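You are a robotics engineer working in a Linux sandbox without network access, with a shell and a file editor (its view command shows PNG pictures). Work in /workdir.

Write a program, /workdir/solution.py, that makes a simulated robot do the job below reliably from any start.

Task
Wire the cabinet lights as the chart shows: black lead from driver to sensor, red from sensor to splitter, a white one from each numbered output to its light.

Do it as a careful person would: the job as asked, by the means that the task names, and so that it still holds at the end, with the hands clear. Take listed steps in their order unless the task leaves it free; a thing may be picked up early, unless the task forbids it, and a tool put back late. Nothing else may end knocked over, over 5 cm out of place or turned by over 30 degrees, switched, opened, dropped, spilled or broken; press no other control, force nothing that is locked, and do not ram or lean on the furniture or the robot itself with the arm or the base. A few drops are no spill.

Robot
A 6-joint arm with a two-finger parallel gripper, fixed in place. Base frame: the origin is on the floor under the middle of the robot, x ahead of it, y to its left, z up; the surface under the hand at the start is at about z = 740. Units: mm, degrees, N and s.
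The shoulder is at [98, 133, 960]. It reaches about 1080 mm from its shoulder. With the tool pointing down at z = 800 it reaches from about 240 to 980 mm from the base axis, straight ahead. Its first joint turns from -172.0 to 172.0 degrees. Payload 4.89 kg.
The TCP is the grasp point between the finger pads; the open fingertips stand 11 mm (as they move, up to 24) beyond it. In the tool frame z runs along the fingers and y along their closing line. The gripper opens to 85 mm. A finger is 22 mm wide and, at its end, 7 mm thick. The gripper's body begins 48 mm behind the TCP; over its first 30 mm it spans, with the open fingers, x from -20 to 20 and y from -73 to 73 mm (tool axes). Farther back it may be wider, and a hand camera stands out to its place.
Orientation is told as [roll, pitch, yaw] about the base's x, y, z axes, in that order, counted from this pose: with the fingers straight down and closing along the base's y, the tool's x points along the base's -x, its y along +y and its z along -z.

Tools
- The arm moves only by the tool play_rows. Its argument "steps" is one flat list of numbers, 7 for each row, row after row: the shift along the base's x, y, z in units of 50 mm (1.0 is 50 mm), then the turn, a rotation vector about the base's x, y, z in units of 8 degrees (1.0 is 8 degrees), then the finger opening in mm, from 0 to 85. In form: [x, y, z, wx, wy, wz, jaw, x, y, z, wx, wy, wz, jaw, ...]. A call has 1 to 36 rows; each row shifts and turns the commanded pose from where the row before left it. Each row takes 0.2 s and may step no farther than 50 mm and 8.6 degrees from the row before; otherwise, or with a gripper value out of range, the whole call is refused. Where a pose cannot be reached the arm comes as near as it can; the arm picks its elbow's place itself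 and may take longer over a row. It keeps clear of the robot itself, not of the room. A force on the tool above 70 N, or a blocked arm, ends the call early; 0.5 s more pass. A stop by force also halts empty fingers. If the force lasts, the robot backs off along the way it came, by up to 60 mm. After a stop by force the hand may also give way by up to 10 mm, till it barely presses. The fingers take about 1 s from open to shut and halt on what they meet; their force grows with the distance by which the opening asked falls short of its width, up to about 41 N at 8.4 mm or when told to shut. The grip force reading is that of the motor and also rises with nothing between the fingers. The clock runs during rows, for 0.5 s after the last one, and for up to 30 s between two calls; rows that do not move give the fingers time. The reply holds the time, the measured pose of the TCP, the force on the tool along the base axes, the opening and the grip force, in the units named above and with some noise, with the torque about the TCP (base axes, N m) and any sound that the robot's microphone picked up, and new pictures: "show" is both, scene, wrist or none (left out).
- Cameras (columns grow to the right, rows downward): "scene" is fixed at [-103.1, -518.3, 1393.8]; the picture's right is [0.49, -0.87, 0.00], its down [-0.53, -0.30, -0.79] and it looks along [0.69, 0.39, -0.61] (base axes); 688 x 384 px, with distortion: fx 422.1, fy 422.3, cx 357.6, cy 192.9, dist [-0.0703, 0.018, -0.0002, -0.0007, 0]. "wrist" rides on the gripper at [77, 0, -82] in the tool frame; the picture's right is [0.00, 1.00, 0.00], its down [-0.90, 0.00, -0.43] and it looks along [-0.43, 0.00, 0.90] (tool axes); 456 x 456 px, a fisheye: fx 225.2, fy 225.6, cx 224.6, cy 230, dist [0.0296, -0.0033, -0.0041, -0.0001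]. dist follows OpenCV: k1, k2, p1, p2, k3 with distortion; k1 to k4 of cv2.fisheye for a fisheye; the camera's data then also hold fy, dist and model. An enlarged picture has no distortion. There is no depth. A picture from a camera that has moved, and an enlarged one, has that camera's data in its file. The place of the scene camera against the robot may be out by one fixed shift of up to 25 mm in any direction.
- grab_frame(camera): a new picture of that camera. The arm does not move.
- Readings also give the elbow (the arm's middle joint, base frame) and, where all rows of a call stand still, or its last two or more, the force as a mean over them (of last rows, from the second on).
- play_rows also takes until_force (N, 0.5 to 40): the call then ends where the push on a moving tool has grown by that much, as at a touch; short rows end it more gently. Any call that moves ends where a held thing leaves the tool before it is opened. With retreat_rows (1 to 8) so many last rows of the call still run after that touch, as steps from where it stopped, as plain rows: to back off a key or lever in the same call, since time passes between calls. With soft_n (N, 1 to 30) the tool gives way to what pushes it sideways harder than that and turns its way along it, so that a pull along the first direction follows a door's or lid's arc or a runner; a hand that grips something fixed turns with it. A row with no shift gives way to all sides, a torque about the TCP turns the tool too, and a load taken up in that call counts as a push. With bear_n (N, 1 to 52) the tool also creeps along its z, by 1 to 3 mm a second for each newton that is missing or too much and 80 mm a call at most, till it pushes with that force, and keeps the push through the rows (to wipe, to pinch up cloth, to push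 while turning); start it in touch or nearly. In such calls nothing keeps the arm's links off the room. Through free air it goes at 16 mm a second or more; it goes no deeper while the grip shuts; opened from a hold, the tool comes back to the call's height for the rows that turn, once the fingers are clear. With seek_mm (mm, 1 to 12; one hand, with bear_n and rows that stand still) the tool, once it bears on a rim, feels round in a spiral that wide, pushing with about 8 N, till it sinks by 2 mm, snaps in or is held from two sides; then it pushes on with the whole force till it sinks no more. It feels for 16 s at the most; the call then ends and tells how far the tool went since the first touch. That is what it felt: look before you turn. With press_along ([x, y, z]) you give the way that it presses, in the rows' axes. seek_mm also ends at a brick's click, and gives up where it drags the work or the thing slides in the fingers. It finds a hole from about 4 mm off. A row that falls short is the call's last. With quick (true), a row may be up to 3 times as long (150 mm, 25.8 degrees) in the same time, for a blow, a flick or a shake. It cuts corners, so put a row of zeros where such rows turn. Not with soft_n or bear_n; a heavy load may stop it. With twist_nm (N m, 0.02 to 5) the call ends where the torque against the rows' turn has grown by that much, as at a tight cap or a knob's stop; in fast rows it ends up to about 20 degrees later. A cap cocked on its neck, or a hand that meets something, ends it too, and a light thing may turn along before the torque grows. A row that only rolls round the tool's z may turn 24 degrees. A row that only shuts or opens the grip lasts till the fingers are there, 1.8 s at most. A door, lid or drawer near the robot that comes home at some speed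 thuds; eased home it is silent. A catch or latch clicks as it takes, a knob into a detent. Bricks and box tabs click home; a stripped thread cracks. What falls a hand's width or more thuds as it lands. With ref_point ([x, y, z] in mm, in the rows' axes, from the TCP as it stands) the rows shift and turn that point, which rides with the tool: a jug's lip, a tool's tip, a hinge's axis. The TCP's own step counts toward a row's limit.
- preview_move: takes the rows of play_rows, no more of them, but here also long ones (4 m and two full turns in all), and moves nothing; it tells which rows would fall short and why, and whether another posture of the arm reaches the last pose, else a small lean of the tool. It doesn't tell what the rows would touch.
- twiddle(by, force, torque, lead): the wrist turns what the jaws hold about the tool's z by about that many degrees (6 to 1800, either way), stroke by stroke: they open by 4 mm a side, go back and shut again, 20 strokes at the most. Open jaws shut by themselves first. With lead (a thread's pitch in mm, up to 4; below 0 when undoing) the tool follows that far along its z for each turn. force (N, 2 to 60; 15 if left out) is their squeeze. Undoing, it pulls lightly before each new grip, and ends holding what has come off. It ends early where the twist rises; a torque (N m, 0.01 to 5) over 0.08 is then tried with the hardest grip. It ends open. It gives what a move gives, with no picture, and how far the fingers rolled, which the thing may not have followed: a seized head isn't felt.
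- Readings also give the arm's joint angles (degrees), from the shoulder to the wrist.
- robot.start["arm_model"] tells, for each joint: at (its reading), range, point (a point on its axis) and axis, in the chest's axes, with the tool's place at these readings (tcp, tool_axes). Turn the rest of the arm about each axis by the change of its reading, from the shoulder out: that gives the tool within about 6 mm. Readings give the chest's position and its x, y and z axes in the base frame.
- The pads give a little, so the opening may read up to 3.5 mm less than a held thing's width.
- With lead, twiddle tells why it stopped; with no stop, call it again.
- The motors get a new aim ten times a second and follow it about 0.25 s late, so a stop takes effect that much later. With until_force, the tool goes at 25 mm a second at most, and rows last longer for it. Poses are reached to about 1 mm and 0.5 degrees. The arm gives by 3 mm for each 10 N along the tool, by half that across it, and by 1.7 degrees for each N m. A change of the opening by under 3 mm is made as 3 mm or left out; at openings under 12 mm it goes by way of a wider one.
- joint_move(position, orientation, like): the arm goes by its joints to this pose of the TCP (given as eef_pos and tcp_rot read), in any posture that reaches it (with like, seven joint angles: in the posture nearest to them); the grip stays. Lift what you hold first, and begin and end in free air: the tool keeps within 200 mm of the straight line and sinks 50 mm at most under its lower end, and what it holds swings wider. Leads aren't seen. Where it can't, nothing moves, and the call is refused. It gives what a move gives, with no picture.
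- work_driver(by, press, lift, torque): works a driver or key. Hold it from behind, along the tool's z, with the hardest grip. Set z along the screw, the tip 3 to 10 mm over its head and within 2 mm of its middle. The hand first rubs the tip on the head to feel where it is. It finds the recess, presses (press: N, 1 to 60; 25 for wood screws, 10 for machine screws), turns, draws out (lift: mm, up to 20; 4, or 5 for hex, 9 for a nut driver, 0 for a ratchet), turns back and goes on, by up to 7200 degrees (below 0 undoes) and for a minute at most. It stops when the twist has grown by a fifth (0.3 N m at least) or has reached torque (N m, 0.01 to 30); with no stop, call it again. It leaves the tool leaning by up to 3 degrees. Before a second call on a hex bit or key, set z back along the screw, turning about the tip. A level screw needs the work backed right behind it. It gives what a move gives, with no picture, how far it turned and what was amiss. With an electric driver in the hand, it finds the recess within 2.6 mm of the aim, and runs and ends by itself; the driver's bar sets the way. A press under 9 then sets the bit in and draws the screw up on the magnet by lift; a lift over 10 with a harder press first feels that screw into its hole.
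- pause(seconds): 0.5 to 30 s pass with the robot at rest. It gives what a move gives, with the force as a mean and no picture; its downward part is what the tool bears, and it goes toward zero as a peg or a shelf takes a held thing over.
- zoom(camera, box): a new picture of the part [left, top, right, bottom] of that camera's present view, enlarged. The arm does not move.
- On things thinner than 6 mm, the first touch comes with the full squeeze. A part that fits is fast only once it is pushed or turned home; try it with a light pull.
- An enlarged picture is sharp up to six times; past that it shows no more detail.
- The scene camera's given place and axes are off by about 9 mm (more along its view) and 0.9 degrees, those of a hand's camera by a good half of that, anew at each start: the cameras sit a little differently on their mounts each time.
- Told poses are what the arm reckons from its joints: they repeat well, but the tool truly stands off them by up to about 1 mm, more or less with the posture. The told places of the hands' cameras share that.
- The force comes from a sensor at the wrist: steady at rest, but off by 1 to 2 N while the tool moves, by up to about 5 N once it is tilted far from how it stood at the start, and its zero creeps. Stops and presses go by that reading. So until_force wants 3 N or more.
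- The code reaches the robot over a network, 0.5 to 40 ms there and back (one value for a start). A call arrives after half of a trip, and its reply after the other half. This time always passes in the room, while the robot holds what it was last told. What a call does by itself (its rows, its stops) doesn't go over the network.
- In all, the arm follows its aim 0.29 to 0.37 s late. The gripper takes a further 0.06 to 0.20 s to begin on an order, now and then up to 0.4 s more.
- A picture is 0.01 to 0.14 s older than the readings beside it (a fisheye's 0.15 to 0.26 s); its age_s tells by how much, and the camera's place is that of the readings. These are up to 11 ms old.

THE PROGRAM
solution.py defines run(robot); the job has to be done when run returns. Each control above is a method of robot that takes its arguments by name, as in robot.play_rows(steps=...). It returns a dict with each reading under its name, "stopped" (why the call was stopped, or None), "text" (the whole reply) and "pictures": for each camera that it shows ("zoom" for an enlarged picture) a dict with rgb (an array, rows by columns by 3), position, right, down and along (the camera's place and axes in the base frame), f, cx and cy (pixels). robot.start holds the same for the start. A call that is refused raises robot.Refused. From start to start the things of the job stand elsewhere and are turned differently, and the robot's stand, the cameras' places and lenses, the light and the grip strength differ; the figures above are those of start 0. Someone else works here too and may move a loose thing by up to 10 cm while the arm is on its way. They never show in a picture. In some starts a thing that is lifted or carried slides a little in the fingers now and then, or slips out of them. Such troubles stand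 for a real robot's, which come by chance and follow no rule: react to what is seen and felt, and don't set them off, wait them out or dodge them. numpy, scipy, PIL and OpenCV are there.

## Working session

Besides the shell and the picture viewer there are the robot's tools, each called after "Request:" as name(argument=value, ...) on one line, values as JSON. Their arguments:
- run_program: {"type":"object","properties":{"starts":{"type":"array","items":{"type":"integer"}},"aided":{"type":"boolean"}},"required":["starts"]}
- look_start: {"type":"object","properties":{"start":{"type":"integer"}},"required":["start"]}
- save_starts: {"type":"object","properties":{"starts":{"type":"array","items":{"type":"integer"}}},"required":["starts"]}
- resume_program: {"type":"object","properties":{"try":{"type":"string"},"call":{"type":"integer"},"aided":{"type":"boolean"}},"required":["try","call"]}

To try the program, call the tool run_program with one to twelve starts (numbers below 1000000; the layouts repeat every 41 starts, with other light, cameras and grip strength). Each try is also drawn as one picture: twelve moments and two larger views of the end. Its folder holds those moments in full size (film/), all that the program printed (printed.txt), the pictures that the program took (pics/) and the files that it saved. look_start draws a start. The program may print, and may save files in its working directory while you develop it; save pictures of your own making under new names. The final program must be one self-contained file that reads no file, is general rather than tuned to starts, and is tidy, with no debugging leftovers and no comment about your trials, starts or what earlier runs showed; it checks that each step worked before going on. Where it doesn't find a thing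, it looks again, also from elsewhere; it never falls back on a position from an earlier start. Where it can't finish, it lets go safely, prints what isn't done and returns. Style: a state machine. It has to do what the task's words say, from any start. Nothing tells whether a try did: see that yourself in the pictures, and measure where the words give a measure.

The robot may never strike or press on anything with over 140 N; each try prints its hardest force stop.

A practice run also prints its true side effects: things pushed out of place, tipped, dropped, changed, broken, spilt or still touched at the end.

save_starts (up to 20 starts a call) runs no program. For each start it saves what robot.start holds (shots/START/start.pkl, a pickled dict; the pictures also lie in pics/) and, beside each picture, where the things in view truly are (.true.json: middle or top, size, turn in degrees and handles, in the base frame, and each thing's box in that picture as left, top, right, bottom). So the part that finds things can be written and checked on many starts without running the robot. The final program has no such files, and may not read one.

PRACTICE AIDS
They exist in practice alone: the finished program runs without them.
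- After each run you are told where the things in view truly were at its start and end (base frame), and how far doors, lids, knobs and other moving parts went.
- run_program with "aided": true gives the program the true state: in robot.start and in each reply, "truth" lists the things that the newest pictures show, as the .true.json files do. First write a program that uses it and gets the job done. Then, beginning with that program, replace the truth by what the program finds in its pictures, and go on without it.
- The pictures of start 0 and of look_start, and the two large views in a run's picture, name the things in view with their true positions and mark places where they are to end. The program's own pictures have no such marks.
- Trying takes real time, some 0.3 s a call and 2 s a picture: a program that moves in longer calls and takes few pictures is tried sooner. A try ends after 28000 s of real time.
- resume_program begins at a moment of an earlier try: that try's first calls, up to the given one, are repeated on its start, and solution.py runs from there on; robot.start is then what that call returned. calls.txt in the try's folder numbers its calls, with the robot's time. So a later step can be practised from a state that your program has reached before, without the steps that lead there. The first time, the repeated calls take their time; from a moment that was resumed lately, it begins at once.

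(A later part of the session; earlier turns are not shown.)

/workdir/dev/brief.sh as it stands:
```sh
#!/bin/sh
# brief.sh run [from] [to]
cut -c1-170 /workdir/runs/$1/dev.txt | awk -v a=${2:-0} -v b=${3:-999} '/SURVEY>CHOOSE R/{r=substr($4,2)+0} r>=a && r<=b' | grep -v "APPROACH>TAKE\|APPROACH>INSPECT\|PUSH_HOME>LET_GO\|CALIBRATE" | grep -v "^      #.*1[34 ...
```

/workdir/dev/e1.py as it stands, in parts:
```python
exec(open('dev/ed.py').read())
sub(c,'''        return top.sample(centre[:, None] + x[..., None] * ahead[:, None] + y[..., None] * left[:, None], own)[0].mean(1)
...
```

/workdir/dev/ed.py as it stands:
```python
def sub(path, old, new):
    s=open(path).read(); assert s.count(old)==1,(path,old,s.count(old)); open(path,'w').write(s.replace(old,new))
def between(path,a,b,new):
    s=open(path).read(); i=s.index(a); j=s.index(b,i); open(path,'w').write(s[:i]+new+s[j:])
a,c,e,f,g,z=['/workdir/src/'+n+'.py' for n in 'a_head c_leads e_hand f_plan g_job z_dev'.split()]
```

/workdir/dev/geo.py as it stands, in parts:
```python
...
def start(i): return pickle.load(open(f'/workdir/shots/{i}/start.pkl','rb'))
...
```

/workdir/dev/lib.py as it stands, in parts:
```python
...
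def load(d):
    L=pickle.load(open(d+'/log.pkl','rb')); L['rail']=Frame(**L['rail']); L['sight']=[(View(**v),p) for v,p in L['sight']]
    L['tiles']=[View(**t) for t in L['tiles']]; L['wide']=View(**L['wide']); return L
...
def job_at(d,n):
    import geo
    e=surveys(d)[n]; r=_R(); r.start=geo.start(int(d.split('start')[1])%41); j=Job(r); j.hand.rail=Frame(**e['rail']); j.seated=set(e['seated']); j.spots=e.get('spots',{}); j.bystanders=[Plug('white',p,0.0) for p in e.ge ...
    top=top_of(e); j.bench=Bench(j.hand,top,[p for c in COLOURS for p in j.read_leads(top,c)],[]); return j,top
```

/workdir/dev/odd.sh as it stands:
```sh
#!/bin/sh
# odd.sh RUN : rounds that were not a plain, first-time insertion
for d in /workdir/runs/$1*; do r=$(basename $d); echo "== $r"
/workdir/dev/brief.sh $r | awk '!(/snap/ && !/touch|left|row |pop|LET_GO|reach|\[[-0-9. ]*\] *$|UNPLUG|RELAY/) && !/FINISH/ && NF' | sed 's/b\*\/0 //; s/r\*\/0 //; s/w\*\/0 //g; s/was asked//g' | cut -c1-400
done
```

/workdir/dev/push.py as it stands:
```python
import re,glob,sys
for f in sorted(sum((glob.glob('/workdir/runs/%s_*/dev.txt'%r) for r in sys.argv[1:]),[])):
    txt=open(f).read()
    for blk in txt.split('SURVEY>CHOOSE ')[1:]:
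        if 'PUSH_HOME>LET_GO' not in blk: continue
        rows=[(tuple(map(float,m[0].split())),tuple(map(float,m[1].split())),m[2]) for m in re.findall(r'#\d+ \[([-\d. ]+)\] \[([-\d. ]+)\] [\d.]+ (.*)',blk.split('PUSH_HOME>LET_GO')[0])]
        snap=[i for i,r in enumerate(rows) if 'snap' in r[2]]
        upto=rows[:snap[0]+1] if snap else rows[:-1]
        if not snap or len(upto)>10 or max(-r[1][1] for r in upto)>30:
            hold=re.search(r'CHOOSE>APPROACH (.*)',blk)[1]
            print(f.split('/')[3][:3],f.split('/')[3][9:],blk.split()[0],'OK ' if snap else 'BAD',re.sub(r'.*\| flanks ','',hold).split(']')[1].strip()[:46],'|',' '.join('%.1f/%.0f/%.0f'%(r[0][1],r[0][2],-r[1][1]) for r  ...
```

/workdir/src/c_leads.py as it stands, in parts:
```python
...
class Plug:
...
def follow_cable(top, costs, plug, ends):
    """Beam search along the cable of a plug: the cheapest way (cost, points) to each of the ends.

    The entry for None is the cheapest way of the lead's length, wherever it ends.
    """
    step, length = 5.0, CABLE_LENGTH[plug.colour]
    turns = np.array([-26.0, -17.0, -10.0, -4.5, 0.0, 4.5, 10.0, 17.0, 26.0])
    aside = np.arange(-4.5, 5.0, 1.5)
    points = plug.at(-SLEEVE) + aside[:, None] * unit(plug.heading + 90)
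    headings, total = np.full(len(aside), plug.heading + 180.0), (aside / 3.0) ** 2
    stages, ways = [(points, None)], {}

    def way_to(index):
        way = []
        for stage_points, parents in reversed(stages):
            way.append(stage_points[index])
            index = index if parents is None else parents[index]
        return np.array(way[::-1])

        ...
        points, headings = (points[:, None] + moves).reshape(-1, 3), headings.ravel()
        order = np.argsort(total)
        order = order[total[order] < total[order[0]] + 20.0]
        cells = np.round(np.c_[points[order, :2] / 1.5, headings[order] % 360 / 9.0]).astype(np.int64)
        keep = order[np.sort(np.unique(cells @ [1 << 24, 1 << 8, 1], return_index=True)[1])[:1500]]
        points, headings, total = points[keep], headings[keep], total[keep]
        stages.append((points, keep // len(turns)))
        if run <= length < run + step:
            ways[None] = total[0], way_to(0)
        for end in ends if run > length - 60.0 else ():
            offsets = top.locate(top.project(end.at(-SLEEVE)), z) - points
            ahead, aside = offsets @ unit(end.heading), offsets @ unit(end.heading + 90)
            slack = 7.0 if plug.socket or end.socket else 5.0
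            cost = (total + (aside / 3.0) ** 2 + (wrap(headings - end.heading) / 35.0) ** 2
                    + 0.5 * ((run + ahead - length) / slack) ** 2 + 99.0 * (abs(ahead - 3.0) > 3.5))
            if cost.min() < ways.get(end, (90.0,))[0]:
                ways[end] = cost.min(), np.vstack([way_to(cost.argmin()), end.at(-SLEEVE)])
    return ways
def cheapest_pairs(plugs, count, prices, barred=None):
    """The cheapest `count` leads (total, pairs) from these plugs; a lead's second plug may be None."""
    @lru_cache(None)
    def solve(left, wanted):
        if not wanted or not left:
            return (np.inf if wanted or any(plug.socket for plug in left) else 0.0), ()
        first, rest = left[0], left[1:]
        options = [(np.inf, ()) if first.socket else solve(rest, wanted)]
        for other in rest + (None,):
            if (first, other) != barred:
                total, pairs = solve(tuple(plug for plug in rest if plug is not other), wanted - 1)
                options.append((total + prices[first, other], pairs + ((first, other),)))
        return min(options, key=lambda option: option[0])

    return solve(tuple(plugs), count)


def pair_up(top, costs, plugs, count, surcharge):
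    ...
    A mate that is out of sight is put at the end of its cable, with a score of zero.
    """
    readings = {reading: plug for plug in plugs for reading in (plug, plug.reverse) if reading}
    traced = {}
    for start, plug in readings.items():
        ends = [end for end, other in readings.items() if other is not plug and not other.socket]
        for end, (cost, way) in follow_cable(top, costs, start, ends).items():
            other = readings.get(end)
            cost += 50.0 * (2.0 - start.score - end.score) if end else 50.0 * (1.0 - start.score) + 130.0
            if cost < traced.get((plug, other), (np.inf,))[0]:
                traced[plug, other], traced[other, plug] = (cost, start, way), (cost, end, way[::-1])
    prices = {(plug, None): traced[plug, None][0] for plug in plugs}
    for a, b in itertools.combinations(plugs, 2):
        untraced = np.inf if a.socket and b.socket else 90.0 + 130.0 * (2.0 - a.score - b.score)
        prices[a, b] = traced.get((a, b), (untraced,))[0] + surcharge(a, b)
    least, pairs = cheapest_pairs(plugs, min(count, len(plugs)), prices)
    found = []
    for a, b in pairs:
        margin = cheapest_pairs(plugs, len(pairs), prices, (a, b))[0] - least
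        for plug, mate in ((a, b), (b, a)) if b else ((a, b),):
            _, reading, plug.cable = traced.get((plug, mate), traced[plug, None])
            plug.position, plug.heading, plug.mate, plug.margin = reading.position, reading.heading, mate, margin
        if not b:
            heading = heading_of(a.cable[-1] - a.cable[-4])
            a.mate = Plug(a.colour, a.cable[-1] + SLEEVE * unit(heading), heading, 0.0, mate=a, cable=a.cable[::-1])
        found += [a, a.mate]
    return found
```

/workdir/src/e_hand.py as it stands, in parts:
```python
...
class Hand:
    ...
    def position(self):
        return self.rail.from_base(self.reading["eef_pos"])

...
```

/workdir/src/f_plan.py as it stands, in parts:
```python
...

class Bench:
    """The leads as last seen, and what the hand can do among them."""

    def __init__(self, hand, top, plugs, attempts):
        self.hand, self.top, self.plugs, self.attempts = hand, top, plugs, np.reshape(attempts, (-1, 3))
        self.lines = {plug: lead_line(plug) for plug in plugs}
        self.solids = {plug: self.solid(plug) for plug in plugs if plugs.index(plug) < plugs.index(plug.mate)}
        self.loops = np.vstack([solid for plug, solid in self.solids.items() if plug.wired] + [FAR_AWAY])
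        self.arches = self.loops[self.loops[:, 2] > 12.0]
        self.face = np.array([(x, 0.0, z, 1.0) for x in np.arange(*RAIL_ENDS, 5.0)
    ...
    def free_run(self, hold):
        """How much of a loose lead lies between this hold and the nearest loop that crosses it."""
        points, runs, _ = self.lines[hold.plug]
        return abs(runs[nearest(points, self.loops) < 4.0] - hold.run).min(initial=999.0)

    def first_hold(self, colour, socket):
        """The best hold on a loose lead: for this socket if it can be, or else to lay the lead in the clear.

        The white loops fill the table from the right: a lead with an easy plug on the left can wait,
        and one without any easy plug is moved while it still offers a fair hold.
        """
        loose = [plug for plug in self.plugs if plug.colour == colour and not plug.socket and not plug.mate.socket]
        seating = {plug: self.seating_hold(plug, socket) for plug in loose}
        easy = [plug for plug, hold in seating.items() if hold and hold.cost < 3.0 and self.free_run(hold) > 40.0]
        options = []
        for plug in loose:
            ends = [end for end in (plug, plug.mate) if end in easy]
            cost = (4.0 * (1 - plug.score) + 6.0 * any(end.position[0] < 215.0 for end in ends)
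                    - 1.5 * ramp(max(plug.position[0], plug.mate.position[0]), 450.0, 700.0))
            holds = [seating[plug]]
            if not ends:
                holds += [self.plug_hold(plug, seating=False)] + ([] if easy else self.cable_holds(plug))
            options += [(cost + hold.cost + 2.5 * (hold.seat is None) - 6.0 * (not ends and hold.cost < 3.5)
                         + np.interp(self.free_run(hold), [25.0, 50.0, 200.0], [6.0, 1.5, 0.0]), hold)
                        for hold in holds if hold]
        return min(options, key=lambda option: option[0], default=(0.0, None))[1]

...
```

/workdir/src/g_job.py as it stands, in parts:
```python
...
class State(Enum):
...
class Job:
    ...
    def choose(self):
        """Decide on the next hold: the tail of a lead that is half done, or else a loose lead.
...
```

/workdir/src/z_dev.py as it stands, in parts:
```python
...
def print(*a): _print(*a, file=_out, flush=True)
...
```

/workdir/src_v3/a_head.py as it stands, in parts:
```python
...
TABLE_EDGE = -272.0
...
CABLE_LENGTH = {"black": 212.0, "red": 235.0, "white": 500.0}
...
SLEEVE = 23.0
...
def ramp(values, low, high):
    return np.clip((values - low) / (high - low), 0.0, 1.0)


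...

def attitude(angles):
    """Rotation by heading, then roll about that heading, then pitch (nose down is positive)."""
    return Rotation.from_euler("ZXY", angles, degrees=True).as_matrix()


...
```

```bash
cd /workdir; cat dev/v3.py; python dev/v3.py 027_start231:6,7,8,9,10,11
```

```text
import sys
exec(open('/workdir/dev/lib.py').read())
ims=[]
for a in sys.argv[1:]:
    d,ns=a.split(':')
    for n in ns.split(','):
        im=cv2.imread('/workdir/runs/%s/top%02d.jpg'%(d,int(n)))[:400,100:1350,::-1].copy(); cv2.putText(im,d.split('_')[1]+' R'+n,(5,60),0,0.8,(255,0,0),2)
        ims.append(cv2.resize(im,None,fx=0.72,fy=0.72,interpolation=cv2.INTER_AREA))
save('v.png',tile(ims,2))
```

View /workdir/dev/v.png

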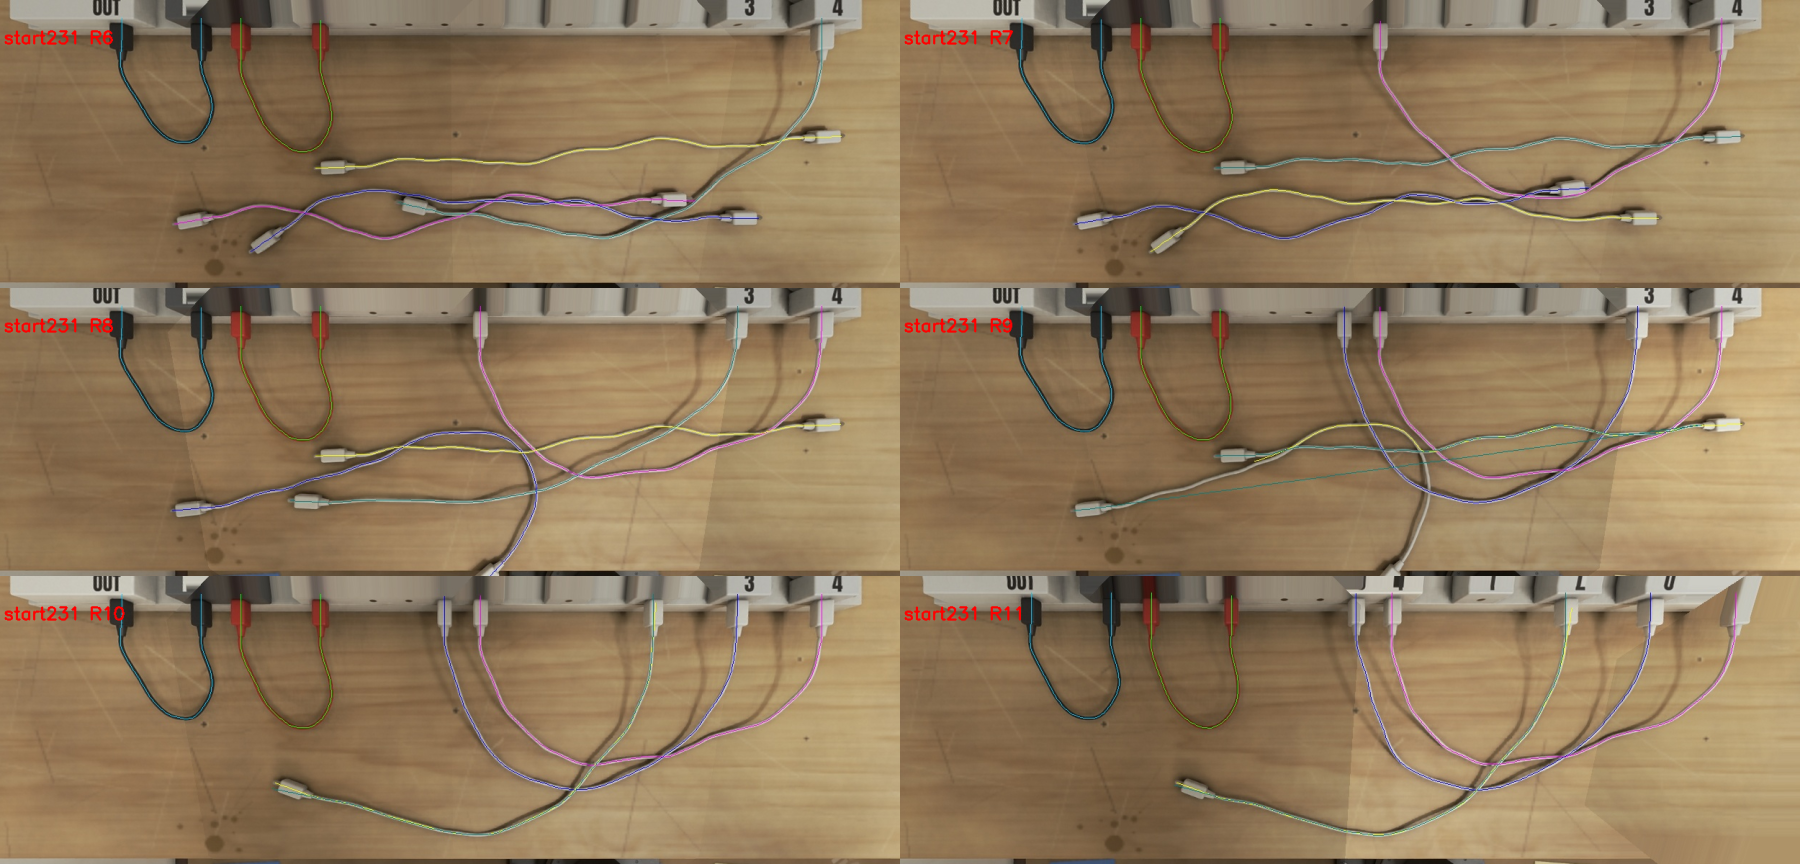

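```bash
cd /workdir; cat dev/lib.py | head -30; cat > dev/drag.py <<'E'
import glob,pickle,numpy as np,re,sys,os
cache='/workdir/dev/plugs.pkl'
D=pickle.load(open(cache,'rb')) if os.path.exists(cache) else {}
for d in sorted(glob.glob('/workdir/runs/02[3-9]_*')+glob.glob('/workdir/runs/03*')):
    r=os.path.basename(d)
    if r in D or not os.path.exists(d+'/log.pkl'): continue
    D[r]=[dict(n=e['n'],plugs=e['plugs']) for e in pickle.load(open(d+'/log.pkl','rb')) if e['kind']=='survey']
pickle.dump(D,open(cache,'wb'))
H=0;big=0
for r,L in D.items():
    txt=open('/workdir/runs/%s/dev.txt'%r).read()
    rounds=re.split(r'SURVEY>CHOOSE R',txt)[1:]
    info={int(x.split()[0]):x for x in rounds}
    for a,b in zip(L,L[1:]):
        t=info[a['n']]
        m=re.search(r'\| \w+ (\w) \[\s*(-?\d+)\.\s+(-?\d+)\.\]',t)
        if not m: continue
        hoist='HOIST>' in t; H+=hoist
        p0=np.array([float(m[2]),float(m[3])])
        P=a['plugs']; held=min(P,key=lambda p:np.linalg.norm(p[2][:2]-p0))
        others=[p for p in P if not p[1] and p[5] not in (held[5],held[6]) and p[4]>0.6]
        Q=[q for q in b['plugs'] if not q[1]]
        if not Q: continue
        mv=[(min(np.linalg.norm(p[2][:2]-q[2][:2]) for q in Q),p) for p in others]
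        mv=[(d,p) for d,p in mv if d>50]
        ymin=min(q[2][1] for q in Q); ymin0=min([p[2][1] for p in P])
        big+=bool(mv) and hoist
        if mv or (ymin<-245 and ymin<ymin0-5):
            print(r,'R%d'%a['n'],'hoist' if hoist else 'swing',m[1],p0,'moved',[(int(d),p[0][0]) for d,p in mv],'ymin %.0f>%.0f'%(ymin0,ymin))
print(H,big)
print('start ymin',sorted(int(min(p[2][1] for p in L[0]['plugs'])) for L in D.values())[:15])
E
python dev/drag.py
```

```text
import sys,pickle,glob,json,time
for f in sorted(glob.glob('/workdir/src/[a-g]_*.py')): exec(compile(open(f).read(),f,'exec'))
def load(d):
    L=pickle.load(open(d+'/log.pkl','rb')); L['rail']=Frame(**L['rail']); L['sight']=[(View(**v),p) for v,p in L['sight']]
    L['tiles']=[View(**t) for t in L['tiles']]; L['wide']=View(**L['wide']); return L
def tile(ims,n):
    h=max(i.shape[0] for i in ims); w=max(i.shape[1] for i in ims)
    G=np.zeros((h*((len(ims)+n-1)//n),w*n,3),np.uint8)
    for k,i in enumerate(ims): G[k//n*h:k//n*h+i.shape[0],k%n*w:k%n*w+i.shape[1]]=i if i.ndim==3 else i[...,None]
    return G
def save(name,im): cv2.imwrite('/workdir/dev/'+name,im[...,::-1] if im.ndim==3 else im)
def surveys(d): return {e['n']:e for e in pickle.load(open('/workdir/runs/%s/log.pkl'%d,'rb')) if e['kind']=='survey'}
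def top_of(e): return top_view([View(**v) for v in e['views']],(-250.0,TABLE_EDGE-6),(910.0,6.0),0.5)
class _R: pass
def job_at(d,n):
    import geo
    e=surveys(d)[n]; r=_R(); r.start=geo.start(int(d.split('start')[1])%41); j=Job(r); j.hand.rail=Frame(**e['rail']); j.seated=set(e['seated']); j.spots=e.get('spots',{}); j.bystanders=[Plug('white',p,0.0) for p in e.get('by',[])]
    top=top_of(e); j.bench=Bench(j.hand,top,[p for c in COLOURS for p in j.read_leads(top,c)],[]); return j,top
023_start178 R1 hoist b [262. -43.] moved [(79, 'w')] ymin -191>-190
023_start178 R11 hoist w [243. -53.] moved [(80, 'w')] ymin -139>-151
023_start182 R3 hoist r [658. -99.] moved [(57, 'w'), (89, 'w')] ymin -245>-246
023_start184 R12 hoist w [245. -52.] moved [(199, 'w')] ymin -85>-150
023_start193 R12 hoist w [ 565. -112.] moved [(351, 'w')] ymin -148>-205
023_start199 R5 hoist w [  49. -230.] moved [(93, 'w')] ymin -261>-167
023_start199 R7 hoist w [ 245. -134.] moved [(60, 'w'), (101, 'w')] ymin -160>-154
023_start201 R7 hoist w [ 254. -219.] moved [(137, 'w')] ymin -219>-241
023_start201 R9 hoist w [ 113. -155.] moved [(75, 'w')] ymin -241>-230
023_start203 R1 hoist b [  2. -52.] moved [(87, 'w'), (136, 'w'), (98, 'w')] ymin -251>-251
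023_start203 R9 hoist w [-106.  -74.] moved [(70, 'w')] ymin -221>-180
024_start164 R7 hoist w [ 175. -243.] moved [] ymin -244>-252
024_start165 R8 swing w [ 223. -215.] moved [(59, 'w')] ymin -240>-189
024_start168 R1 hoist b [-71. -32.] moved [] ymin -199>-252
024_start170 R1 hoist b [ 48. -63.] moved [(97, 'w')] ymin -221>-221
024_start170 R5 hoist w [ 245. -221.] moved [(86, 'w')] ymin -221>-219
024_start173 R8 hoist w [ 165. -218.] moved [(78, 'w')] ymin -218>-218
024_start173 R12 hoist w [ 618. -161.] moved [(164, 'w'), (112, 'w')] ymin -161>-208
025_start176 R5 hoist w [719. -66.] moved [(178, 'w'), (70, 'w')] ymin -247>-247
025_start179 R13 hoist w [255. -50.] moved [(198, 'w'), (129, 'w')] ymin -42>-153
025_start183 R12 hoist w [243. -39.] moved [(121, 'w'), (218, 'w')] ymin -35>-137
025_start185 R5 hoist w [ 271. -216.] moved [(80, 'w')] ymin -216>-214
025_start185 R11 hoist w [361. -13.] moved [(61, 'w')] ymin -215>-214
025_start185 R14 hoist w [ 424. -170.] moved [(184, 'w')] ymin -215>-217
025_start185 R17 hoist w [ 271. -190.] moved [(54, 'w'), (56, 'w')] ymin -221>-221
025_start189 R11 hoist w [494. -67.] moved [(167, 'w'), (329, 'w')] ymin -85>-144
025_start190 R7 hoist w [ 128. -226.] moved [(58, 'w')] ymin -226>-203
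026_start208 R9 swing w [ 260. -158.] moved [] ymin -212>-506
026_start220 R6 hoist w [ 223. -163.] moved [(190, 'w')] ymin -217>-201
026_start224 R10 hoist w [528. -41.] moved [(67, 'w')] ymin -188>-187
026_start226 R6 hoist w [ 271. -217.] moved [(75, 'w')] ymin -217>-210
027_start204 R1 hoist b [ 59. -54.] moved [(181, 'w'), (56, 'w')] ymin -249>-249
027_start204 R12 hoist w [ 198. -212.] moved [] ymin -249>-256
027_start229 R10 swing w [ 102. -165.] moved [] ymin -242>-248
027_start230 R12 hoist w [465. -67.] moved [(139, 'w'), (410, 'w')] ymin -85>-145
027_start231 R7 hoist w [ 129. -226.] moved [(174, 'w')] ymin -226>-283
027_start231 R9 hoist w [ 737. -112.] moved [(67, 'w'), (105, 'w')] ymin -204>-199
027_start231 R12 hoist w [535. -13.] moved [(50, 'w')] ymin -199>-180
027_start231 R15 hoist w [535. -13.] moved [(79, 'w')] ymin -181>-210
027_start231 R18 hoist w [535. -13.] moved [(83, 'w')] ymin -211>-187
027_start231 R24 hoist w [535. -13.] moved [(65, 'w')] ymin -148>-206
027_start231 R27 hoist w [535. -13.] moved [(55, 'w')] ymin -205>-145
027_start231 R30 hoist w [535. -13.] moved [(89, 'w')] ymin -148>-206
027_start231 R33 hoist w [535. -13.] moved [(95, 'w')] ymin -206>-512
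027_start232 R7 hoist w [  73. -209.] moved [(54, 'w')] ymin -209>-235
027_start232 R8 swing w [ 229. -206.] moved [(52, 'w')] ymin -235>-186
027_start234 R13 hoist w [254. -56.] moved [(319, 'w'), (116, 'w')] ymin -148>-140
389 40
start ymin [-260, -250, -248, -247, -245, -245, -245, -244, -244, -244, -243, -243, -243, -241, -240]
```

```bash
cd /workdir; for r in 196 197 198 200 204 228 229 230 232 233 234; do dev/odd.sh 027_start$r; done; python dev/push.py 027 | cut -c1-250 | head -20
```

```text
== 027_start196
== 027_start197
== 027_start198
== 027_start200
== 027_start204
#63 96s R2 b0.73/107 r0.92/126 w0.69/74 w0.91/52 w0.80/120 w0.91/52 ; CHOOSE>SURVEY LOOK none
#68 105s R3 b0.88/114 r0.89/125 w0.64/68 w0.86/50 w0.76/112 w0.87/50 ; CHOOSE>SURVEY LOOK none
#73 114s R4 b0.63/103 r0.93/127 w0.68/55 w0.83/121 w0.93/47 w0.93/47 ; driver out UNPLUG | flanks b [ 0. -13.] h90 c0.0 j26 g0.0 a-4,0 ; TAKE>UNPLUG w14.0 z56.5 ; #79 [ -0.2 -71.6 56.6] [-0.3 1. 0. ] 14.0 pop  ; HOIST>LAY exp [150, -140] hang [90, 0, -30] ; #103 [ -0.3 -17.6 56.4] [ 2.5 -9.3 1.8] 14.0 snap 
== 027_start228
== 027_start229
== 027_start230
#413 690s R11 w0.86/123 ; CHOOSE>SURVEY LOOK c5.1
#418 695s R12 w0.83/121 ; light 1 RELAY | cable w [465. -67.] h6 c5.3 j14 g0.0 a0,0 run 220 ; #423 [465.1 -67.3 24.2] [ 0.5 0.9 -0.5] 13.6 13: touch  ; TAKE>HOIST w2.8 z24.4 ; HOIST>LAY exp [255, -185] hang [90, 0, -30] ; LAY>LET_GO
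== 027_start232
== 027_start233
== 027_start234
#22 26s R1 b0.63/112 r0.95/127 w0.75/117 w0.76/118 w0.91/125 w0.87/121 ; driver out RELAY | ends b [ 27. -19.] h176 c2.5 j36 g9.0 a0,3 (90, 0, 0) ; INSPECT>TAKE z7.2 h180 s-1 0.74/0.57 j36 g9.0 a0 (90, 0, 0) ; #29 [ 25.1 -20.2 33.2] [0.5 0.3 1.5] 36.4 13: touch  ; TAKE>HOIST w25.9 z34.7 ; HOIST>LAY exp [180, -125] hang [-180, -12, 0] ; LAY>LET_GO
#253 450s R7 w0.70/113 w0.80/120 w0.91/125 w0.89/121 ; output 4 | flanks w [ 297. -173.] h154 c2.1 j26 g5.5 a-2,0 ; INSPECT>TAKE z11.0 h153 s6 0.69/0.57 j26 g5.5 a-2 ; TAKE>SWING w14.0 z29.9 ; #286 [ 299.9 -173.8 29.9] [-0.3 -0.7 2.7] 14.0 2: touch 
#490 882s R13 w0.74/117 ; light 1 RELAY | cable w [254. -56.] h-176 c3.0 j14 g0.0 a0,0 run 70 ; #495 [253.2 -54.8 24.2] [0.2 0.3 0.8] 14.4 13: touch  ; TAKE>HOIST w2.9 z24.3 ; HOIST>LAY exp [105, -200] hang [90, 0, -30] ; LAY>LET_GO
#529 967s R14 w0.87/37 ; light 1 RELAY | cable w [ 127. -174.] h107 c2.6 j14 g0.0 a0,0 run 40 ; #534 [ 129.3 -173.4 24.1] [0.3 0.3 0.8] 13.7 13: touch  ; TAKE>HOIST w2.3 z24.0 ; HOIST>LAY exp [60, -200] hang [90, 0, -30] ; LAY>LET_GO
027 228 R6 OK  h141 c0.9 j26 g5.5 a-2,0 | -24.0/58/13 -23.9/59/22 -30.0/58/0 -30.2/55/0 -24.1/54/13 -24.0/55/20 -29.4/55/-0 -30.3/63/0 -21.5/62/7 -20.6/62/13 -19.8/62/18 -19.2/62/25 -18.3/62/32
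027 234 R7 BAD h154 c2.1 j26 g5.5 a-2,0 | -25.9/57/17 -25.0/57/26 -24.3/57/31 -23.2/57/38 -21.7/56/42 -17.0/54/36 -16.0/54/42 -13.5/54/43 -10.8/54/43 -10.2/54/50
```

```bash
cd /workdir; cat > dev/e2.py <<'E'
exec(open('dev/ed.py').read())
sub(c,'''    """The cheapest `count` leads (total, pairs) from these plugs; a lead's second plug may be None."""
    @lru_cache(None)
    def solve(left, wanted):
        if not wanted or not left:
            return (np.inf if wanted or any(plug.socket for plug in left) else 0.0), ()
''','''    """The cheapest `count` leads (total, pairs) from these plugs.

    A lead's second plug may be None, and at a high price a whole lead may be missing.
    """
    @lru_cache(None)
    def solve(left, wanted):
        if not wanted or not left:
            return (np.inf if any(plug.socket for plug in left) else 220.0 * wanted), ()
''')
sub(c,'''        untraced = np.inf if a.socket and b.socket else 90.0 + 130.0 * (2.0 - a.score - b.score)
''','''        too_far = np.linalg.norm(a.position - b.position) > CABLE_LENGTH[a.colour] + 2 * SLEEVE + 20.0
        untraced = np.inf if too_far or a.socket and b.socket else 90.0 + 130.0 * (2.0 - a.score - b.score)
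''')
sub(c,'''    least, pairs = cheapest_pairs(plugs, min(count, len(plugs)), prices)
''','''    least, pairs = cheapest_pairs(plugs, count, prices)
''')
sub(c,'cheapest_pairs(plugs, len(pairs), prices, (a, b))','cheapest_pairs(plugs, count, prices, (a, b))')
sub(f,'''class Bench:
''','''def brink(points):
    """How nearly these points of a lead hang over the table's edge, from 0 to 1."""
    return ramp(TABLE_EDGE - points[..., 1].min(), -20.0, -5.0)


class Bench:
''')
sub(f,'''        The white loops fill the table from the right: a lead with an easy plug on the left can wait,
        and one without any easy plug is moved while it still offers a fair hold.
''','''        A lead at the table's edge comes first, and is taken by its inner end.
        The white loops fill the table from the right: a lead with an easy plug on the left can wait,
        and one without any easy plug is moved while it still offers a fair hold.
''')
sub(f,'''        easy = [plug for plug, hold in seating.items() if hold and hold.cost < 3.0 and self.free_run(hold) > 40.0]
''','''        easy = [plug for plug, hold in seating.items()
                if hold and hold.cost < 3.0 and self.free_run(hold) > 40.0 and brink(plug.position) < 1.0]
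''')
sub(f,'''                    - 1.5 * ramp(max(plug.position[0], plug.mate.position[0]), 450.0, 700.0))
''','''                    - 1.5 * ramp(max(plug.position[0], plug.mate.position[0]), 450.0, 700.0)
                    - 12.0 * brink(self.lines[plug][0]) + 5.0 * brink(plug.position))
''')
E
cp -r src src_v4; python dev/e2.py; cat dev/opts.py; cat > dev/cmp.py <<'E'
import sys,re
exec(open('/workdir/dev/lib.py').read())
for a in sys.argv[1:]:
    d,ns=a.split(':')
    for n in ns.split(','):
        j,top=job_at(d,int(n)); s=j.choose(); h=j.hold
        print(d,n,' '.join('%s%s/%.0f'%(p.colour[0],'*' if p.wired else '%.2f'%min(p.score,p.mate.score),min(p.margin,999)) for p in j.bench.solids),s.name,j.socket,h and (h.kind.name,h.point[:2].round(),round(h.cost,1),h.seat is not None))
E
cd dev; python cmp.py 027_start231:5,7,8,9,10,13,16 023_start199:1,5 027_start204:5,12,13 024_start164:7,8,9 024_start168:2,5
```

```text
from lib import *
for a in sys.argv[1:]:
    d,n,colour,socket=a.split(':'); j,top=job_at(d,int(n)); b=j.bench
    for p in b.plugs:
        if p.colour==colour and not p.socket and not p.mate.socket:
            h=b.seating_hold(p,socket); r=b.plug_hold(p,False)
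            print(d,n,p.position[:2].round(),round(p.heading),'%.2f'%p.score,'mate',p.mate.position[:2].round(),'seat',h and (round(h.cost,1),h.tilt),'relay',r and round(r.cost,1))
    h=b.first_hold(colour,socket); print(' ->',h.point.round())
027_start231 5 b*/0 r*/0 w0.55/13 w0.86/123 w0.81/121 w0.83/121 APPROACH light 4 ('FLANKS', array([ 595., -106.]), np.float64(0.9), True)
027_start231 7 b*/0 r*/0 w*/0 w0.76/117 w0.82/121 w0.83/121 APPROACH light 3 ('FLANKS', array([ 129., -226.]), np.float64(0.4), True)
027_start231 8 b*/0 r*/0 w*/0 w0.00/82 w0.83/92 w0.96/89 APPROACH output 3 ('FLANKS', array([ 175., -196.]), np.float64(0.9), True)
027_start231 9 b*/0 r*/0 w*/0 w*/0 w0.63/6 w0.94/6 APPROACH light 2 ('FLANKS', array([ 737., -112.]), np.float64(1.1), True)
027_start231 10 b*/0 r*/0 w*/0 w*/0 w0.89/41 APPROACH output 2 ('FLANKS', array([ 158., -195.]), np.float64(0.4), True)
027_start231 13 b*/0 r*/0 w*/0 w*/0 w0.92/36 APPROACH output 2 ('FLANKS', array([ 111., -175.]), np.float64(0.4), True)
027_start231 16 b*/0 r*/0 w*/0 w*/0 w0.95/41 APPROACH output 2 ('FLANKS', array([ 185., -205.]), np.float64(0.4), True)
023_start199 1 b0.63/111 r0.93/127 w0.95/127 w0.58/109 w0.86/123 w0.85/122 APPROACH driver out ('FLANKS', array([293., -31.]), np.float64(1.3), True)
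023_start199 5 b*/0 r*/0 w0.58/109 w0.94/127 w0.85/123 w0.86/123 APPROACH light 4 ('FLANKS', array([  49., -230.]), np.float64(0.4), True)
027_start204 5 b0.74/112 r0.91/126 w0.68/27 w0.91/54 w0.80/113 w0.91/54 APPROACH sensor in ('FLANKS', array([ 127., -127.]), np.float64(2.4), True)
027_start204 12 b*/0 r*/0 w*/0 w*/0 w0.70/115 w0.80/120 APPROACH light 2 ('FLANKS', array([ 198., -212.]), np.float64(0.4), True)
027_start204 13 b*/0 r*/0 w*/0 w*/0 w0.69/114 w0.92/123 APPROACH output 2 ('FLANKS', array([ 104., -181.]), np.float64(0.4), True)
024_start164 7 b*/0 r*/0 w*/0 w0.86/40 w0.77/119 w0.88/81 APPROACH light 3 ('FLANKS', array([ 551., -244.]), np.float64(0.4), True)
024_start164 8 b*/0 r*/0 w*/0 w0.74/38 w0.88/67 w0.91/110 APPROACH output 3 ('FLANKS', array([ 199., -192.]), np.float64(0.9), True)
024_start164 9 b*/0 r*/0 w*/0 w*/0 w0.74/38 w0.89/70 APPROACH light 2 ('FLANKS', array([  32., -185.]), np.float64(0.4), True)
024_start168 2 b0.64/91 r0.95/127 w0.87/123 w0.75/117 w0.92/126 w0.88/124 SURVEY sensor in None
024_start168 5 b0.80/119 r0.95/127 w0.86/123 w0.92/126 w0.82/121 w0.88/124 APPROACH sensor in ('FLANKS', array([ 131., -178.]), np.float64(0.9), True)
```

```bash
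cd /workdir/dev; cat > dbg.py <<'E'
import sys
exec(open('/workdir/dev/lib.py').read())
_cp=cheapest_pairs
def cheapest_pairs(plugs,count,prices,barred=None):
    r=_cp(plugs,count,prices,barred)
    if barred is None and plugs and plugs[0].colour=='white':
        for i,p in enumerate(plugs): print(i,p.position.round(),round(p.heading),round(p.score,2),p.socket, p.reverse and (round(p.reverse.heading),round(p.reverse.score,2)))
        print({(plugs.index(a),b and plugs.index(b)):round(float(v),0) for (a,b),v in prices.items()})
    return r
d,n=sys.argv[1].split(':'); j,top=job_at(d,int(n))
for p in j.bench.plugs:
    if p.colour=='white' and not p.wired: print(p.position.round(),p.mate.position.round(),len(p.cable),p.cable[-1].round())
E
python dbg.py 027_start231:9; python dbg.py 027_start231:8
```

```text
0 [ 203. -145.    7.] -179 0.97  None
1 [  47. -204.    7.] -175 0.94  None
2 [ 737. -112.    7.] 2 0.84  None
3 [ 243. -146.    7.] -161 0.63  (8, 0.43)
{(0, None): 141.0, (1, None): 138.0, (2, None): 147.0, (3, None): 157.0, (0, 1): 102.0, (0, 2): 19.0, (0, 3): 142.0, (1, 2): inf, (1, 3): 145.0, (2, 3): 49.0}
[ 737. -112.    7.] [ 243. -146.    7.] 97 [ 264. -137.    7.]
[ 243. -146.    7.] [ 737. -112.    7.] 97 [ 714. -113.    7.]
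[ 203. -145.    7.] [  47. -204.    7.] 101 [ 719. -112.    2.]
[  47. -204.    7.] [ 203. -145.    7.] 101 [ 555. -114.    2.]
0 [620. -13.  38.] 90 1.0 light 3 None
1 [ 203. -145.    7.] -179 0.96  None
2 [ 175. -196.    7.] 178 0.96  None
3 [  47. -204.    7.] -175 0.95  None
4 [ 737. -112.    7.] 2 0.83  None
{(0, None): 135.0, (1, None): 138.0, (2, None): 136.0, (3, None): 138.0, (4, None): 147.0, (0, 1): 94.0, (0, 2): 11.0, (0, 3): inf, (0, 4): 236.0, (1, 2): 35.0, (1, 3): 101.0, (1, 4): 18.0, (2, 3): 103.0, (2, 4): 48.0, (3, 4): inf}
[  47. -204.    7.] [ 371. -283.    2.] 101 [ 386. -266.    2.]
[ 371. -283.    2.] [  47. -204.    7.] 101 [  70. -202.    7.]
[ 203. -145.    7.] [ 737. -112.    7.] 101 [ 714. -113.    7.]
[ 737. -112.    7.] [ 203. -145.    7.] 101 [ 226. -145.    7.]
[620. -13.  38.] [ 175. -196.    7.] 101 [ 198. -197.    7.]
[ 175. -196.    7.] [620. -13.  38.] 101 [618. -36.  38.]
```

```bash
cd /workdir; cat > dev/e3.py <<'E'
exec(open('dev/ed.py').read())
B='''def brink(points):
    """How nearly these points of a lead hang over the table's edge, from 0 to 1."""
    return ramp(TABLE_EDGE - points[..., 1].min(), -20.0, -5.0)


'''
sub(f,B,'')
sub(a,'def attitude(angles):',B+'def attitude(angles):')
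sub(c,'''            cost += 50.0 * (2.0 - start.score - end.score) if end else 50.0 * (1.0 - start.score) + 130.0
''','''            cost += 50.0 * (1.0 - start.score) + (50.0 * (1.0 - end.score) if end else 130.0 - 70.0 * brink(way[-1]))
''')
E
python dev/e3.py; awk 'length > 120 {print FILENAME": "FNR": "length}' src/[a-g]_*.py; cd dev; python cmp.py 027_start231:8,9,10 023_start199:1,5 027_start204:12,13 024_start164:8,9 026_start208:9,10,11
```

```text
027_start231 8 b*/0 r*/0 w*/0 w0.00/147 w0.83/113 w0.96/113 APPROACH output 3 ('FLANKS', array([ 175., -196.]), np.float64(0.9), True)
027_start231 9 b*/0 r*/0 w*/0 w*/0 w0.63/6 w0.94/6 APPROACH light 2 ('FLANKS', array([ 737., -112.]), np.float64(1.1), True)
027_start231 10 b*/0 r*/0 w*/0 w*/0 w0.89/41 APPROACH output 2 ('FLANKS', array([ 158., -195.]), np.float64(0.4), True)
023_start199 1 b0.63/111 r0.93/127 w0.95/127 w0.58/87 w0.86/123 w0.85/122 APPROACH driver out ('FLANKS', array([293., -31.]), np.float64(1.3), True)
023_start199 5 b*/0 r*/0 w0.58/88 w0.94/127 w0.85/123 w0.86/123 APPROACH light 4 ('FLANKS', array([  49., -230.]), np.float64(0.4), True)
027_start204 12 b*/0 r*/0 w*/0 w*/0 w0.70/108 w0.80/120 APPROACH light 2 ('FLANKS', array([ 198., -212.]), np.float64(0.4), True)
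027_start204 13 b*/0 r*/0 w*/0 w*/0 w0.69/84 w0.92/123 APPROACH output 2 ('FLANKS', array([ 104., -181.]), np.float64(0.4), True)
024_start164 8 b*/0 r*/0 w*/0 w0.74/38 w0.88/67 w0.91/110 APPROACH output 3 ('FLANKS', array([ 199., -192.]), np.float64(0.9), True)
024_start164 9 b*/0 r*/0 w*/0 w*/0 w0.74/38 w0.89/55 APPROACH light 2 ('FLANKS', array([  32., -185.]), np.float64(0.4), True)
026_start208 9 b*/0 r*/0 w*/0 w0.67/25 w0.78/22 w0.70/115 APPROACH light 3 ('FLANKS', array([ 260., -158.]), np.float64(2.1), True)
026_start208 10 b*/0 r*/0 w*/0 w0.66/24 w0.78/22 w0.71/116 APPROACH light 3 ('FLANKS', array([ 261., -158.]), np.float64(2.1), True)
026_start208 11 b*/0 r*/0 w*/0 w0.65/112 w0.79/119 w0.88/112 APPROACH output 3 ('FLANKS', array([ 184., -160.]), np.float64(2.4), True)
```

```bash
cd /workdir; cat > dev/e4.py <<'E'
exec(open('dev/ed.py').read())
sub(a,'''    """How nearly these points of a lead hang over the table's edge, from 0 to 1."""
    return ramp(TABLE_EDGE - points[..., 1].min(), -20.0, -5.0)
''','''    """How nearly each point hangs over the table's edge, from 0 to 1."""
    return ramp(TABLE_EDGE - points[..., 1], -20.0, -5.0)
''')
sub(f,'brink(self.lines[plug][0])','brink(self.lines[plug][0]).max()')
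sub(c,'''            cost += 50.0 * (1.0 - start.score) + (50.0 * (1.0 - end.score) if end else 130.0 - 70.0 * brink(way[-1]))
''','''            cost += 50.0 * sum(1.0 - reading.score for reading in (start, end) if reading)
''')
sub(c,'''            ways[None] = total[0], way_to(0)
''','''            cost = total + 130.0 - 70.0 * brink(points)
            ways[None] = cost.min(), way_to(cost.argmin())
''')
sub(c,'''    The entry for None is the cheapest way of the lead's length, wherever it ends.
''','''    The entry for None is a way of the lead's length that ends at no plug, which is likelier at the table's edge.
''')
E
python dev/e4.py; awk 'length > 120 {print FILENAME": "FNR": "length}' src/[a-g]_*.py; cd dev; python cmp.py 027_start231:8,9,10 023_start199:1,5 027_start204:12,13 024_start164:8,9 026_start208:9,10,11
```

```text
027_start231 8 b*/0 r*/0 w*/0 w0.00/79 w0.83/59 w0.96/113 APPROACH output 3 ('FLANKS', array([ 175., -196.]), np.float64(0.9), True)
027_start231 9 b*/0 r*/0 w*/0 w*/0 w0.00/23 w0.84/30 APPROACH light 2 ('FLANKS', array([  47., -204.]), np.float64(0.4), True)
027_start231 10 b*/0 r*/0 w*/0 w*/0 w0.89/41 APPROACH output 2 ('FLANKS', array([ 158., -195.]), np.float64(0.4), True)
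023_start199 1 b0.63/111 r0.93/127 w0.95/127 w0.58/81 w0.86/123 w0.85/59 APPROACH driver out ('FLANKS', array([293., -31.]), np.float64(1.3), True)
023_start199 5 b*/0 r*/0 w0.58/77 w0.94/127 w0.85/59 w0.86/123 APPROACH light 4 ('FLANKS', array([  49., -230.]), np.float64(0.4), True)
027_start204 12 b*/0 r*/0 w*/0 w*/0 w0.70/58 w0.80/60 APPROACH light 2 ('FLANKS', array([ 198., -212.]), np.float64(0.4), True)
027_start204 13 b*/0 r*/0 w*/0 w*/0 w0.69/84 w0.92/72 APPROACH output 2 ('FLANKS', array([ 104., -181.]), np.float64(0.4), True)
024_start164 8 b*/0 r*/0 w*/0 w0.74/38 w0.88/54 w0.91/110 APPROACH output 3 ('FLANKS', array([ 199., -192.]), np.float64(0.9), True)
024_start164 9 b*/0 r*/0 w*/0 w*/0 w0.74/38 w0.89/55 APPROACH light 2 ('FLANKS', array([  32., -185.]), np.float64(0.4), True)
026_start208 9 b*/0 r*/0 w*/0 w0.67/25 w0.78/22 w0.70/52 APPROACH light 3 ('FLANKS', array([ 260., -158.]), np.float64(2.1), True)
026_start208 10 b*/0 r*/0 w*/0 w0.66/24 w0.78/22 w0.71/53 APPROACH light 3 ('FLANKS', array([ 261., -158.]), np.float64(2.1), True)
026_start208 11 b*/0 r*/0 w*/0 w0.65/112 w0.79/119 w0.88/112 APPROACH output 3 ('FLANKS', array([ 184., -160.]), np.float64(2.4), True)
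```

```bash
cd /workdir/dev; cat > reg.py <<'E'
import sys,os,re
exec(open('/workdir/dev/lib.py').read())
cv2.setNumThreads(1)
N=0
for d in sorted(glob.glob('/workdir/runs/%s_*'%sys.argv[1])):
    r=os.path.basename(d); S=surveys(r); txt=open(d+'/dev.txt').read()
    info={int(x.split()[0]):x for x in re.split(r'SURVEY>CHOOSE R',txt)[1:]}
    _s=surveys; surveys=lambda d:S
    for n,e in S.items():
        if len(e['seated'])==12 or n>17: continue
        j,top=job_at(r,n); N+=1
        ids={p[5]:p for p in e['plugs']}
        old=[(p[2],ids[p[6]][2]) for p in e['plugs']]
        bad=[p for p in j.bench.plugs if not any(np.linalg.norm(a-p.position)<15 and np.linalg.norm(b-p.mate.position)<15 for a,b in old)]
        s=j.choose(); m=re.search(r'\| \w+ (\w) \[\s*(-?\d+)\.\s+(-?\d+)\.\]',info[n])
        same=(m is None)==(s is not State.APPROACH) and (m is None or np.linalg.norm(j.hold.point[:2]-[float(m[2]),float(m[3])])<10)
        if bad or not same: print(r,n,'pairs differ' if bad else '',[(p.position[:2].round().tolist(),round(p.score,2)) for p in bad],'' if same else ('old',m and m[0],'new',s.name,j.hold and j.hold.point[:2].round()),flush=True)
    surveys=_s
print(sys.argv[1],N)
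E
(OMP_NUM_THREADS=1 OPENBLAS_NUM_THREADS=1 python reg.py 026 > reg26.txt 2>&1 &) ; OMP_NUM_THREADS=1 OPENBLAS_NUM_THREADS=1 timeout 570 python reg.py 027 > reg27.txt 2>&1; sleep 5; cat reg26.txt reg27.txt | cut -c1-220
```

```text
026_start208 6  [] ('old', '| flanks w [718. -58.]', 'new', 'APPROACH', array([522., -11.]))
026_start208 10 pairs differ [([261.0, -158.0], 0.69), ([626.0, -141.0], 0.66)] 
026_start220 6 pairs differ [([344.0, -195.0], 0.85), ([667.0, -634.0], 0.0), ([223.0, -163.0], 0.96), ([756.0, -217.0], 0.78)] ('old', '| flanks w [ 223. -163.]', 'new', 'APPROACH', array([ 344., -195.]))
026_start220 7 pairs differ [([581.0, -142.0], 0.71), ([478.0, -674.0], 0.0)] 
026_start220 8 pairs differ [([345.0, -190.0], 0.89), ([589.0, -677.0], 0.0)] 
026_start220 9 pairs differ [([345.0, -190.0], 0.95), ([589.0, -677.0], 0.0)] 
027_start204 4  [] ('old', '| flanks b [  0. -13.]', 'new', 'SURVEY', None)
027_start230 5  [] ('old', '| flanks w [ 612. -110.]', 'new', 'APPROACH', array([ 551., -243.]))
027_start230 12  [] ('old', '| cable w [465. -67.]', 'new', 'SURVEY', array([465., -67.]))
```

```bash
cd /workdir; sleep 120; cat dev/reg26.txt dev/reg27.txt | tail -n +7 | cut -c1-220; python dev/v3.py 026_start220:6,7,8,9; cd dev; python dbg.py 026_start220:6;  python dbg.py 026_start220:8
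```

```text
026_start224 7 pairs differ [([231.0, -111.0], 0.96), ([689.0, -389.0], 0.0)] 
026_start224 8 pairs differ [([233.0, -110.0], 0.96), ([690.0, -389.0], 0.0)] ('old', None, 'new', 'APPROACH', array([ 310., -157.]))
026_start224 9 pairs differ [([229.0, -111.0], 0.94), ([680.0, -404.0], 0.0)] 
026_start224 10 pairs differ [([231.0, -111.0], 0.97), ([684.0, -400.0], 0.0)] 
026_start224 12 pairs differ [([314.0, -92.0], 0.97), ([651.0, -489.0], 0.0)] 
027_start204 4  [] ('old', '| flanks b [  0. -13.]', 'new', 'SURVEY', None)
027_start230 5  [] ('old', '| flanks w [ 612. -110.]', 'new', 'APPROACH', array([ 551., -243.]))
027_start230 12  [] ('old', '| cable w [465. -67.]', 'new', 'SURVEY', array([465., -67.]))
0 [ 223. -163.    7.] 172 0.96  None
1 [  21. -200.    7.] -174 0.95  None
2 [-74. -88.   7.] 176 0.95  None
3 [ 462. -110.    7.] -4 0.93  None
4 [ 553. -129.    7.] 6 0.9  None
5 [ 344. -195.    7.] 130 0.85  (-56, 0.75)
6 [ 756. -217.    7.] -9 0.78  (178, 0.54)
7 [ 659. -136.    7.] 48 0.58  (-125, 0.37)
{(0, None): 80.0, (1, None): 73.0, (2, None): 142.0, (3, None): 143.0, (4, None): 139.0, (5, None): 94.0, (6, None): 93.0, (7, None): 106.0, (0, 1): 101.0, (0, 2): 101.0, (0, 3): 104.0, (0, 4): 108.0, (0, 5): 115.0, (0, 6): 21.0, (0, 7): 77.0, (1, 2): 102.0, (1, 3): 105.0, (1, 4): 11.0, (1, 5): 116.0, (1, 6): inf, (1, 7): inf, (2, 3): 15.0, (2, 4): inf, (2, 5): 116.0, (2, 6): inf, (2, 7): inf, (3, 4): 112.0, (3, 5): 119.0, (3, 6): 128.0, (3, 7): 154.0, (4, 5): 123.0, (4, 6): 132.0, (4, 7): 159.0, (5, 6): 76.0, (5, 7): 165.0, (6, 7): 174.0}
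[ 344. -195.    7.] [ 667. -634.    2.] 101 [ 654. -615.    2.]
[ 667. -634.    2.] [ 344. -195.    7.] 101 [ 359. -213.    7.]
[-74. -88.   7.] [ 462. -110.    7.] 101 [ 439. -109.    7.]
[ 462. -110.    7.] [-74. -88.   7.] 101 [-51. -90.   7.]
[  21. -200.    7.] [ 553. -129.    7.] 101 [ 530. -132.    7.]
[ 553. -129.    7.] [  21. -200.    7.] 101 [  44. -198.    7.]
[ 223. -163.    7.] [ 756. -217.    7.] 102 [ 733. -213.    7.]
[ 756. -217.    7.] [ 223. -163.    7.] 102 [ 245. -166.    7.]
0 [705. -13.  38.] 90 1.0 light 4 None
1 [  22. -201.    7.] -172 0.95  None
2 [-74. -89.   7.] 176 0.95  None
3 [ 462. -110.    7.] -4 0.93  None
4 [ 269. -192.    7.] 162 0.91  (-24, 0.71)
5 [ 345. -190.    7.] 116 0.89  None
6 [ 553. -129.    7.] 8 0.85  (179, 0.63)
7 [ 581. -141.    7.] 88 0.71  None
{(0, None): 135.0, (1, None): 79.0, (2, None): 141.0, (3, None): 143.0, (4, None): 131.0, (5, None): 92.0, (6, None): 86.0, (7, None): 100.0, (0, 1): inf, (0, 2): inf, (0, 3): 201.0, (0, 4): 11.0, (0, 5): 93.0, (0, 6): 218.0, (0, 7): 178.0, (1, 2): 103.0, (1, 3): 105.0, (1, 4): 108.0, (1, 5): 110.0, (1, 6): 14.0, (1, 7): 83.0, (2, 3): 15.0, (2, 4): 108.0, (2, 5): 110.0, (2, 6): inf, (2, 7): inf, (3, 4): 110.0, (3, 5): 113.0, (3, 6): 118.0, (3, 7): 136.0, (4, 5): 115.0, (4, 6): 120.0, (4, 7): 138.0, (5, 6): 123.0, (5, 7): 141.0, (6, 7): 46.0}
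[ 345. -190.    7.] [ 589. -677.    2.] 101 [ 579. -656.    2.]
[ 589. -677.    2.] [ 345. -190.    7.] 101 [ 355. -210.    7.]
[-74. -89.   7.] [ 462. -110.    7.] 101 [ 439. -109.    7.]
[ 462. -110.    7.] [-74. -89.   7.] 101 [-51. -90.   7.]
[  22. -201.    7.] [ 553. -129.    7.] 102 [ 530. -132.    7.]
[ 553. -129.    7.] [  22. -201.    7.] 102 [  45. -198.    7.]
[705. -13.  38.] [ 269. -192.    7.] 101 [ 290. -198.    7.]
[ 269. -192.    7.] [705. -13.  38.] 101 [705. -36.  38.]
```

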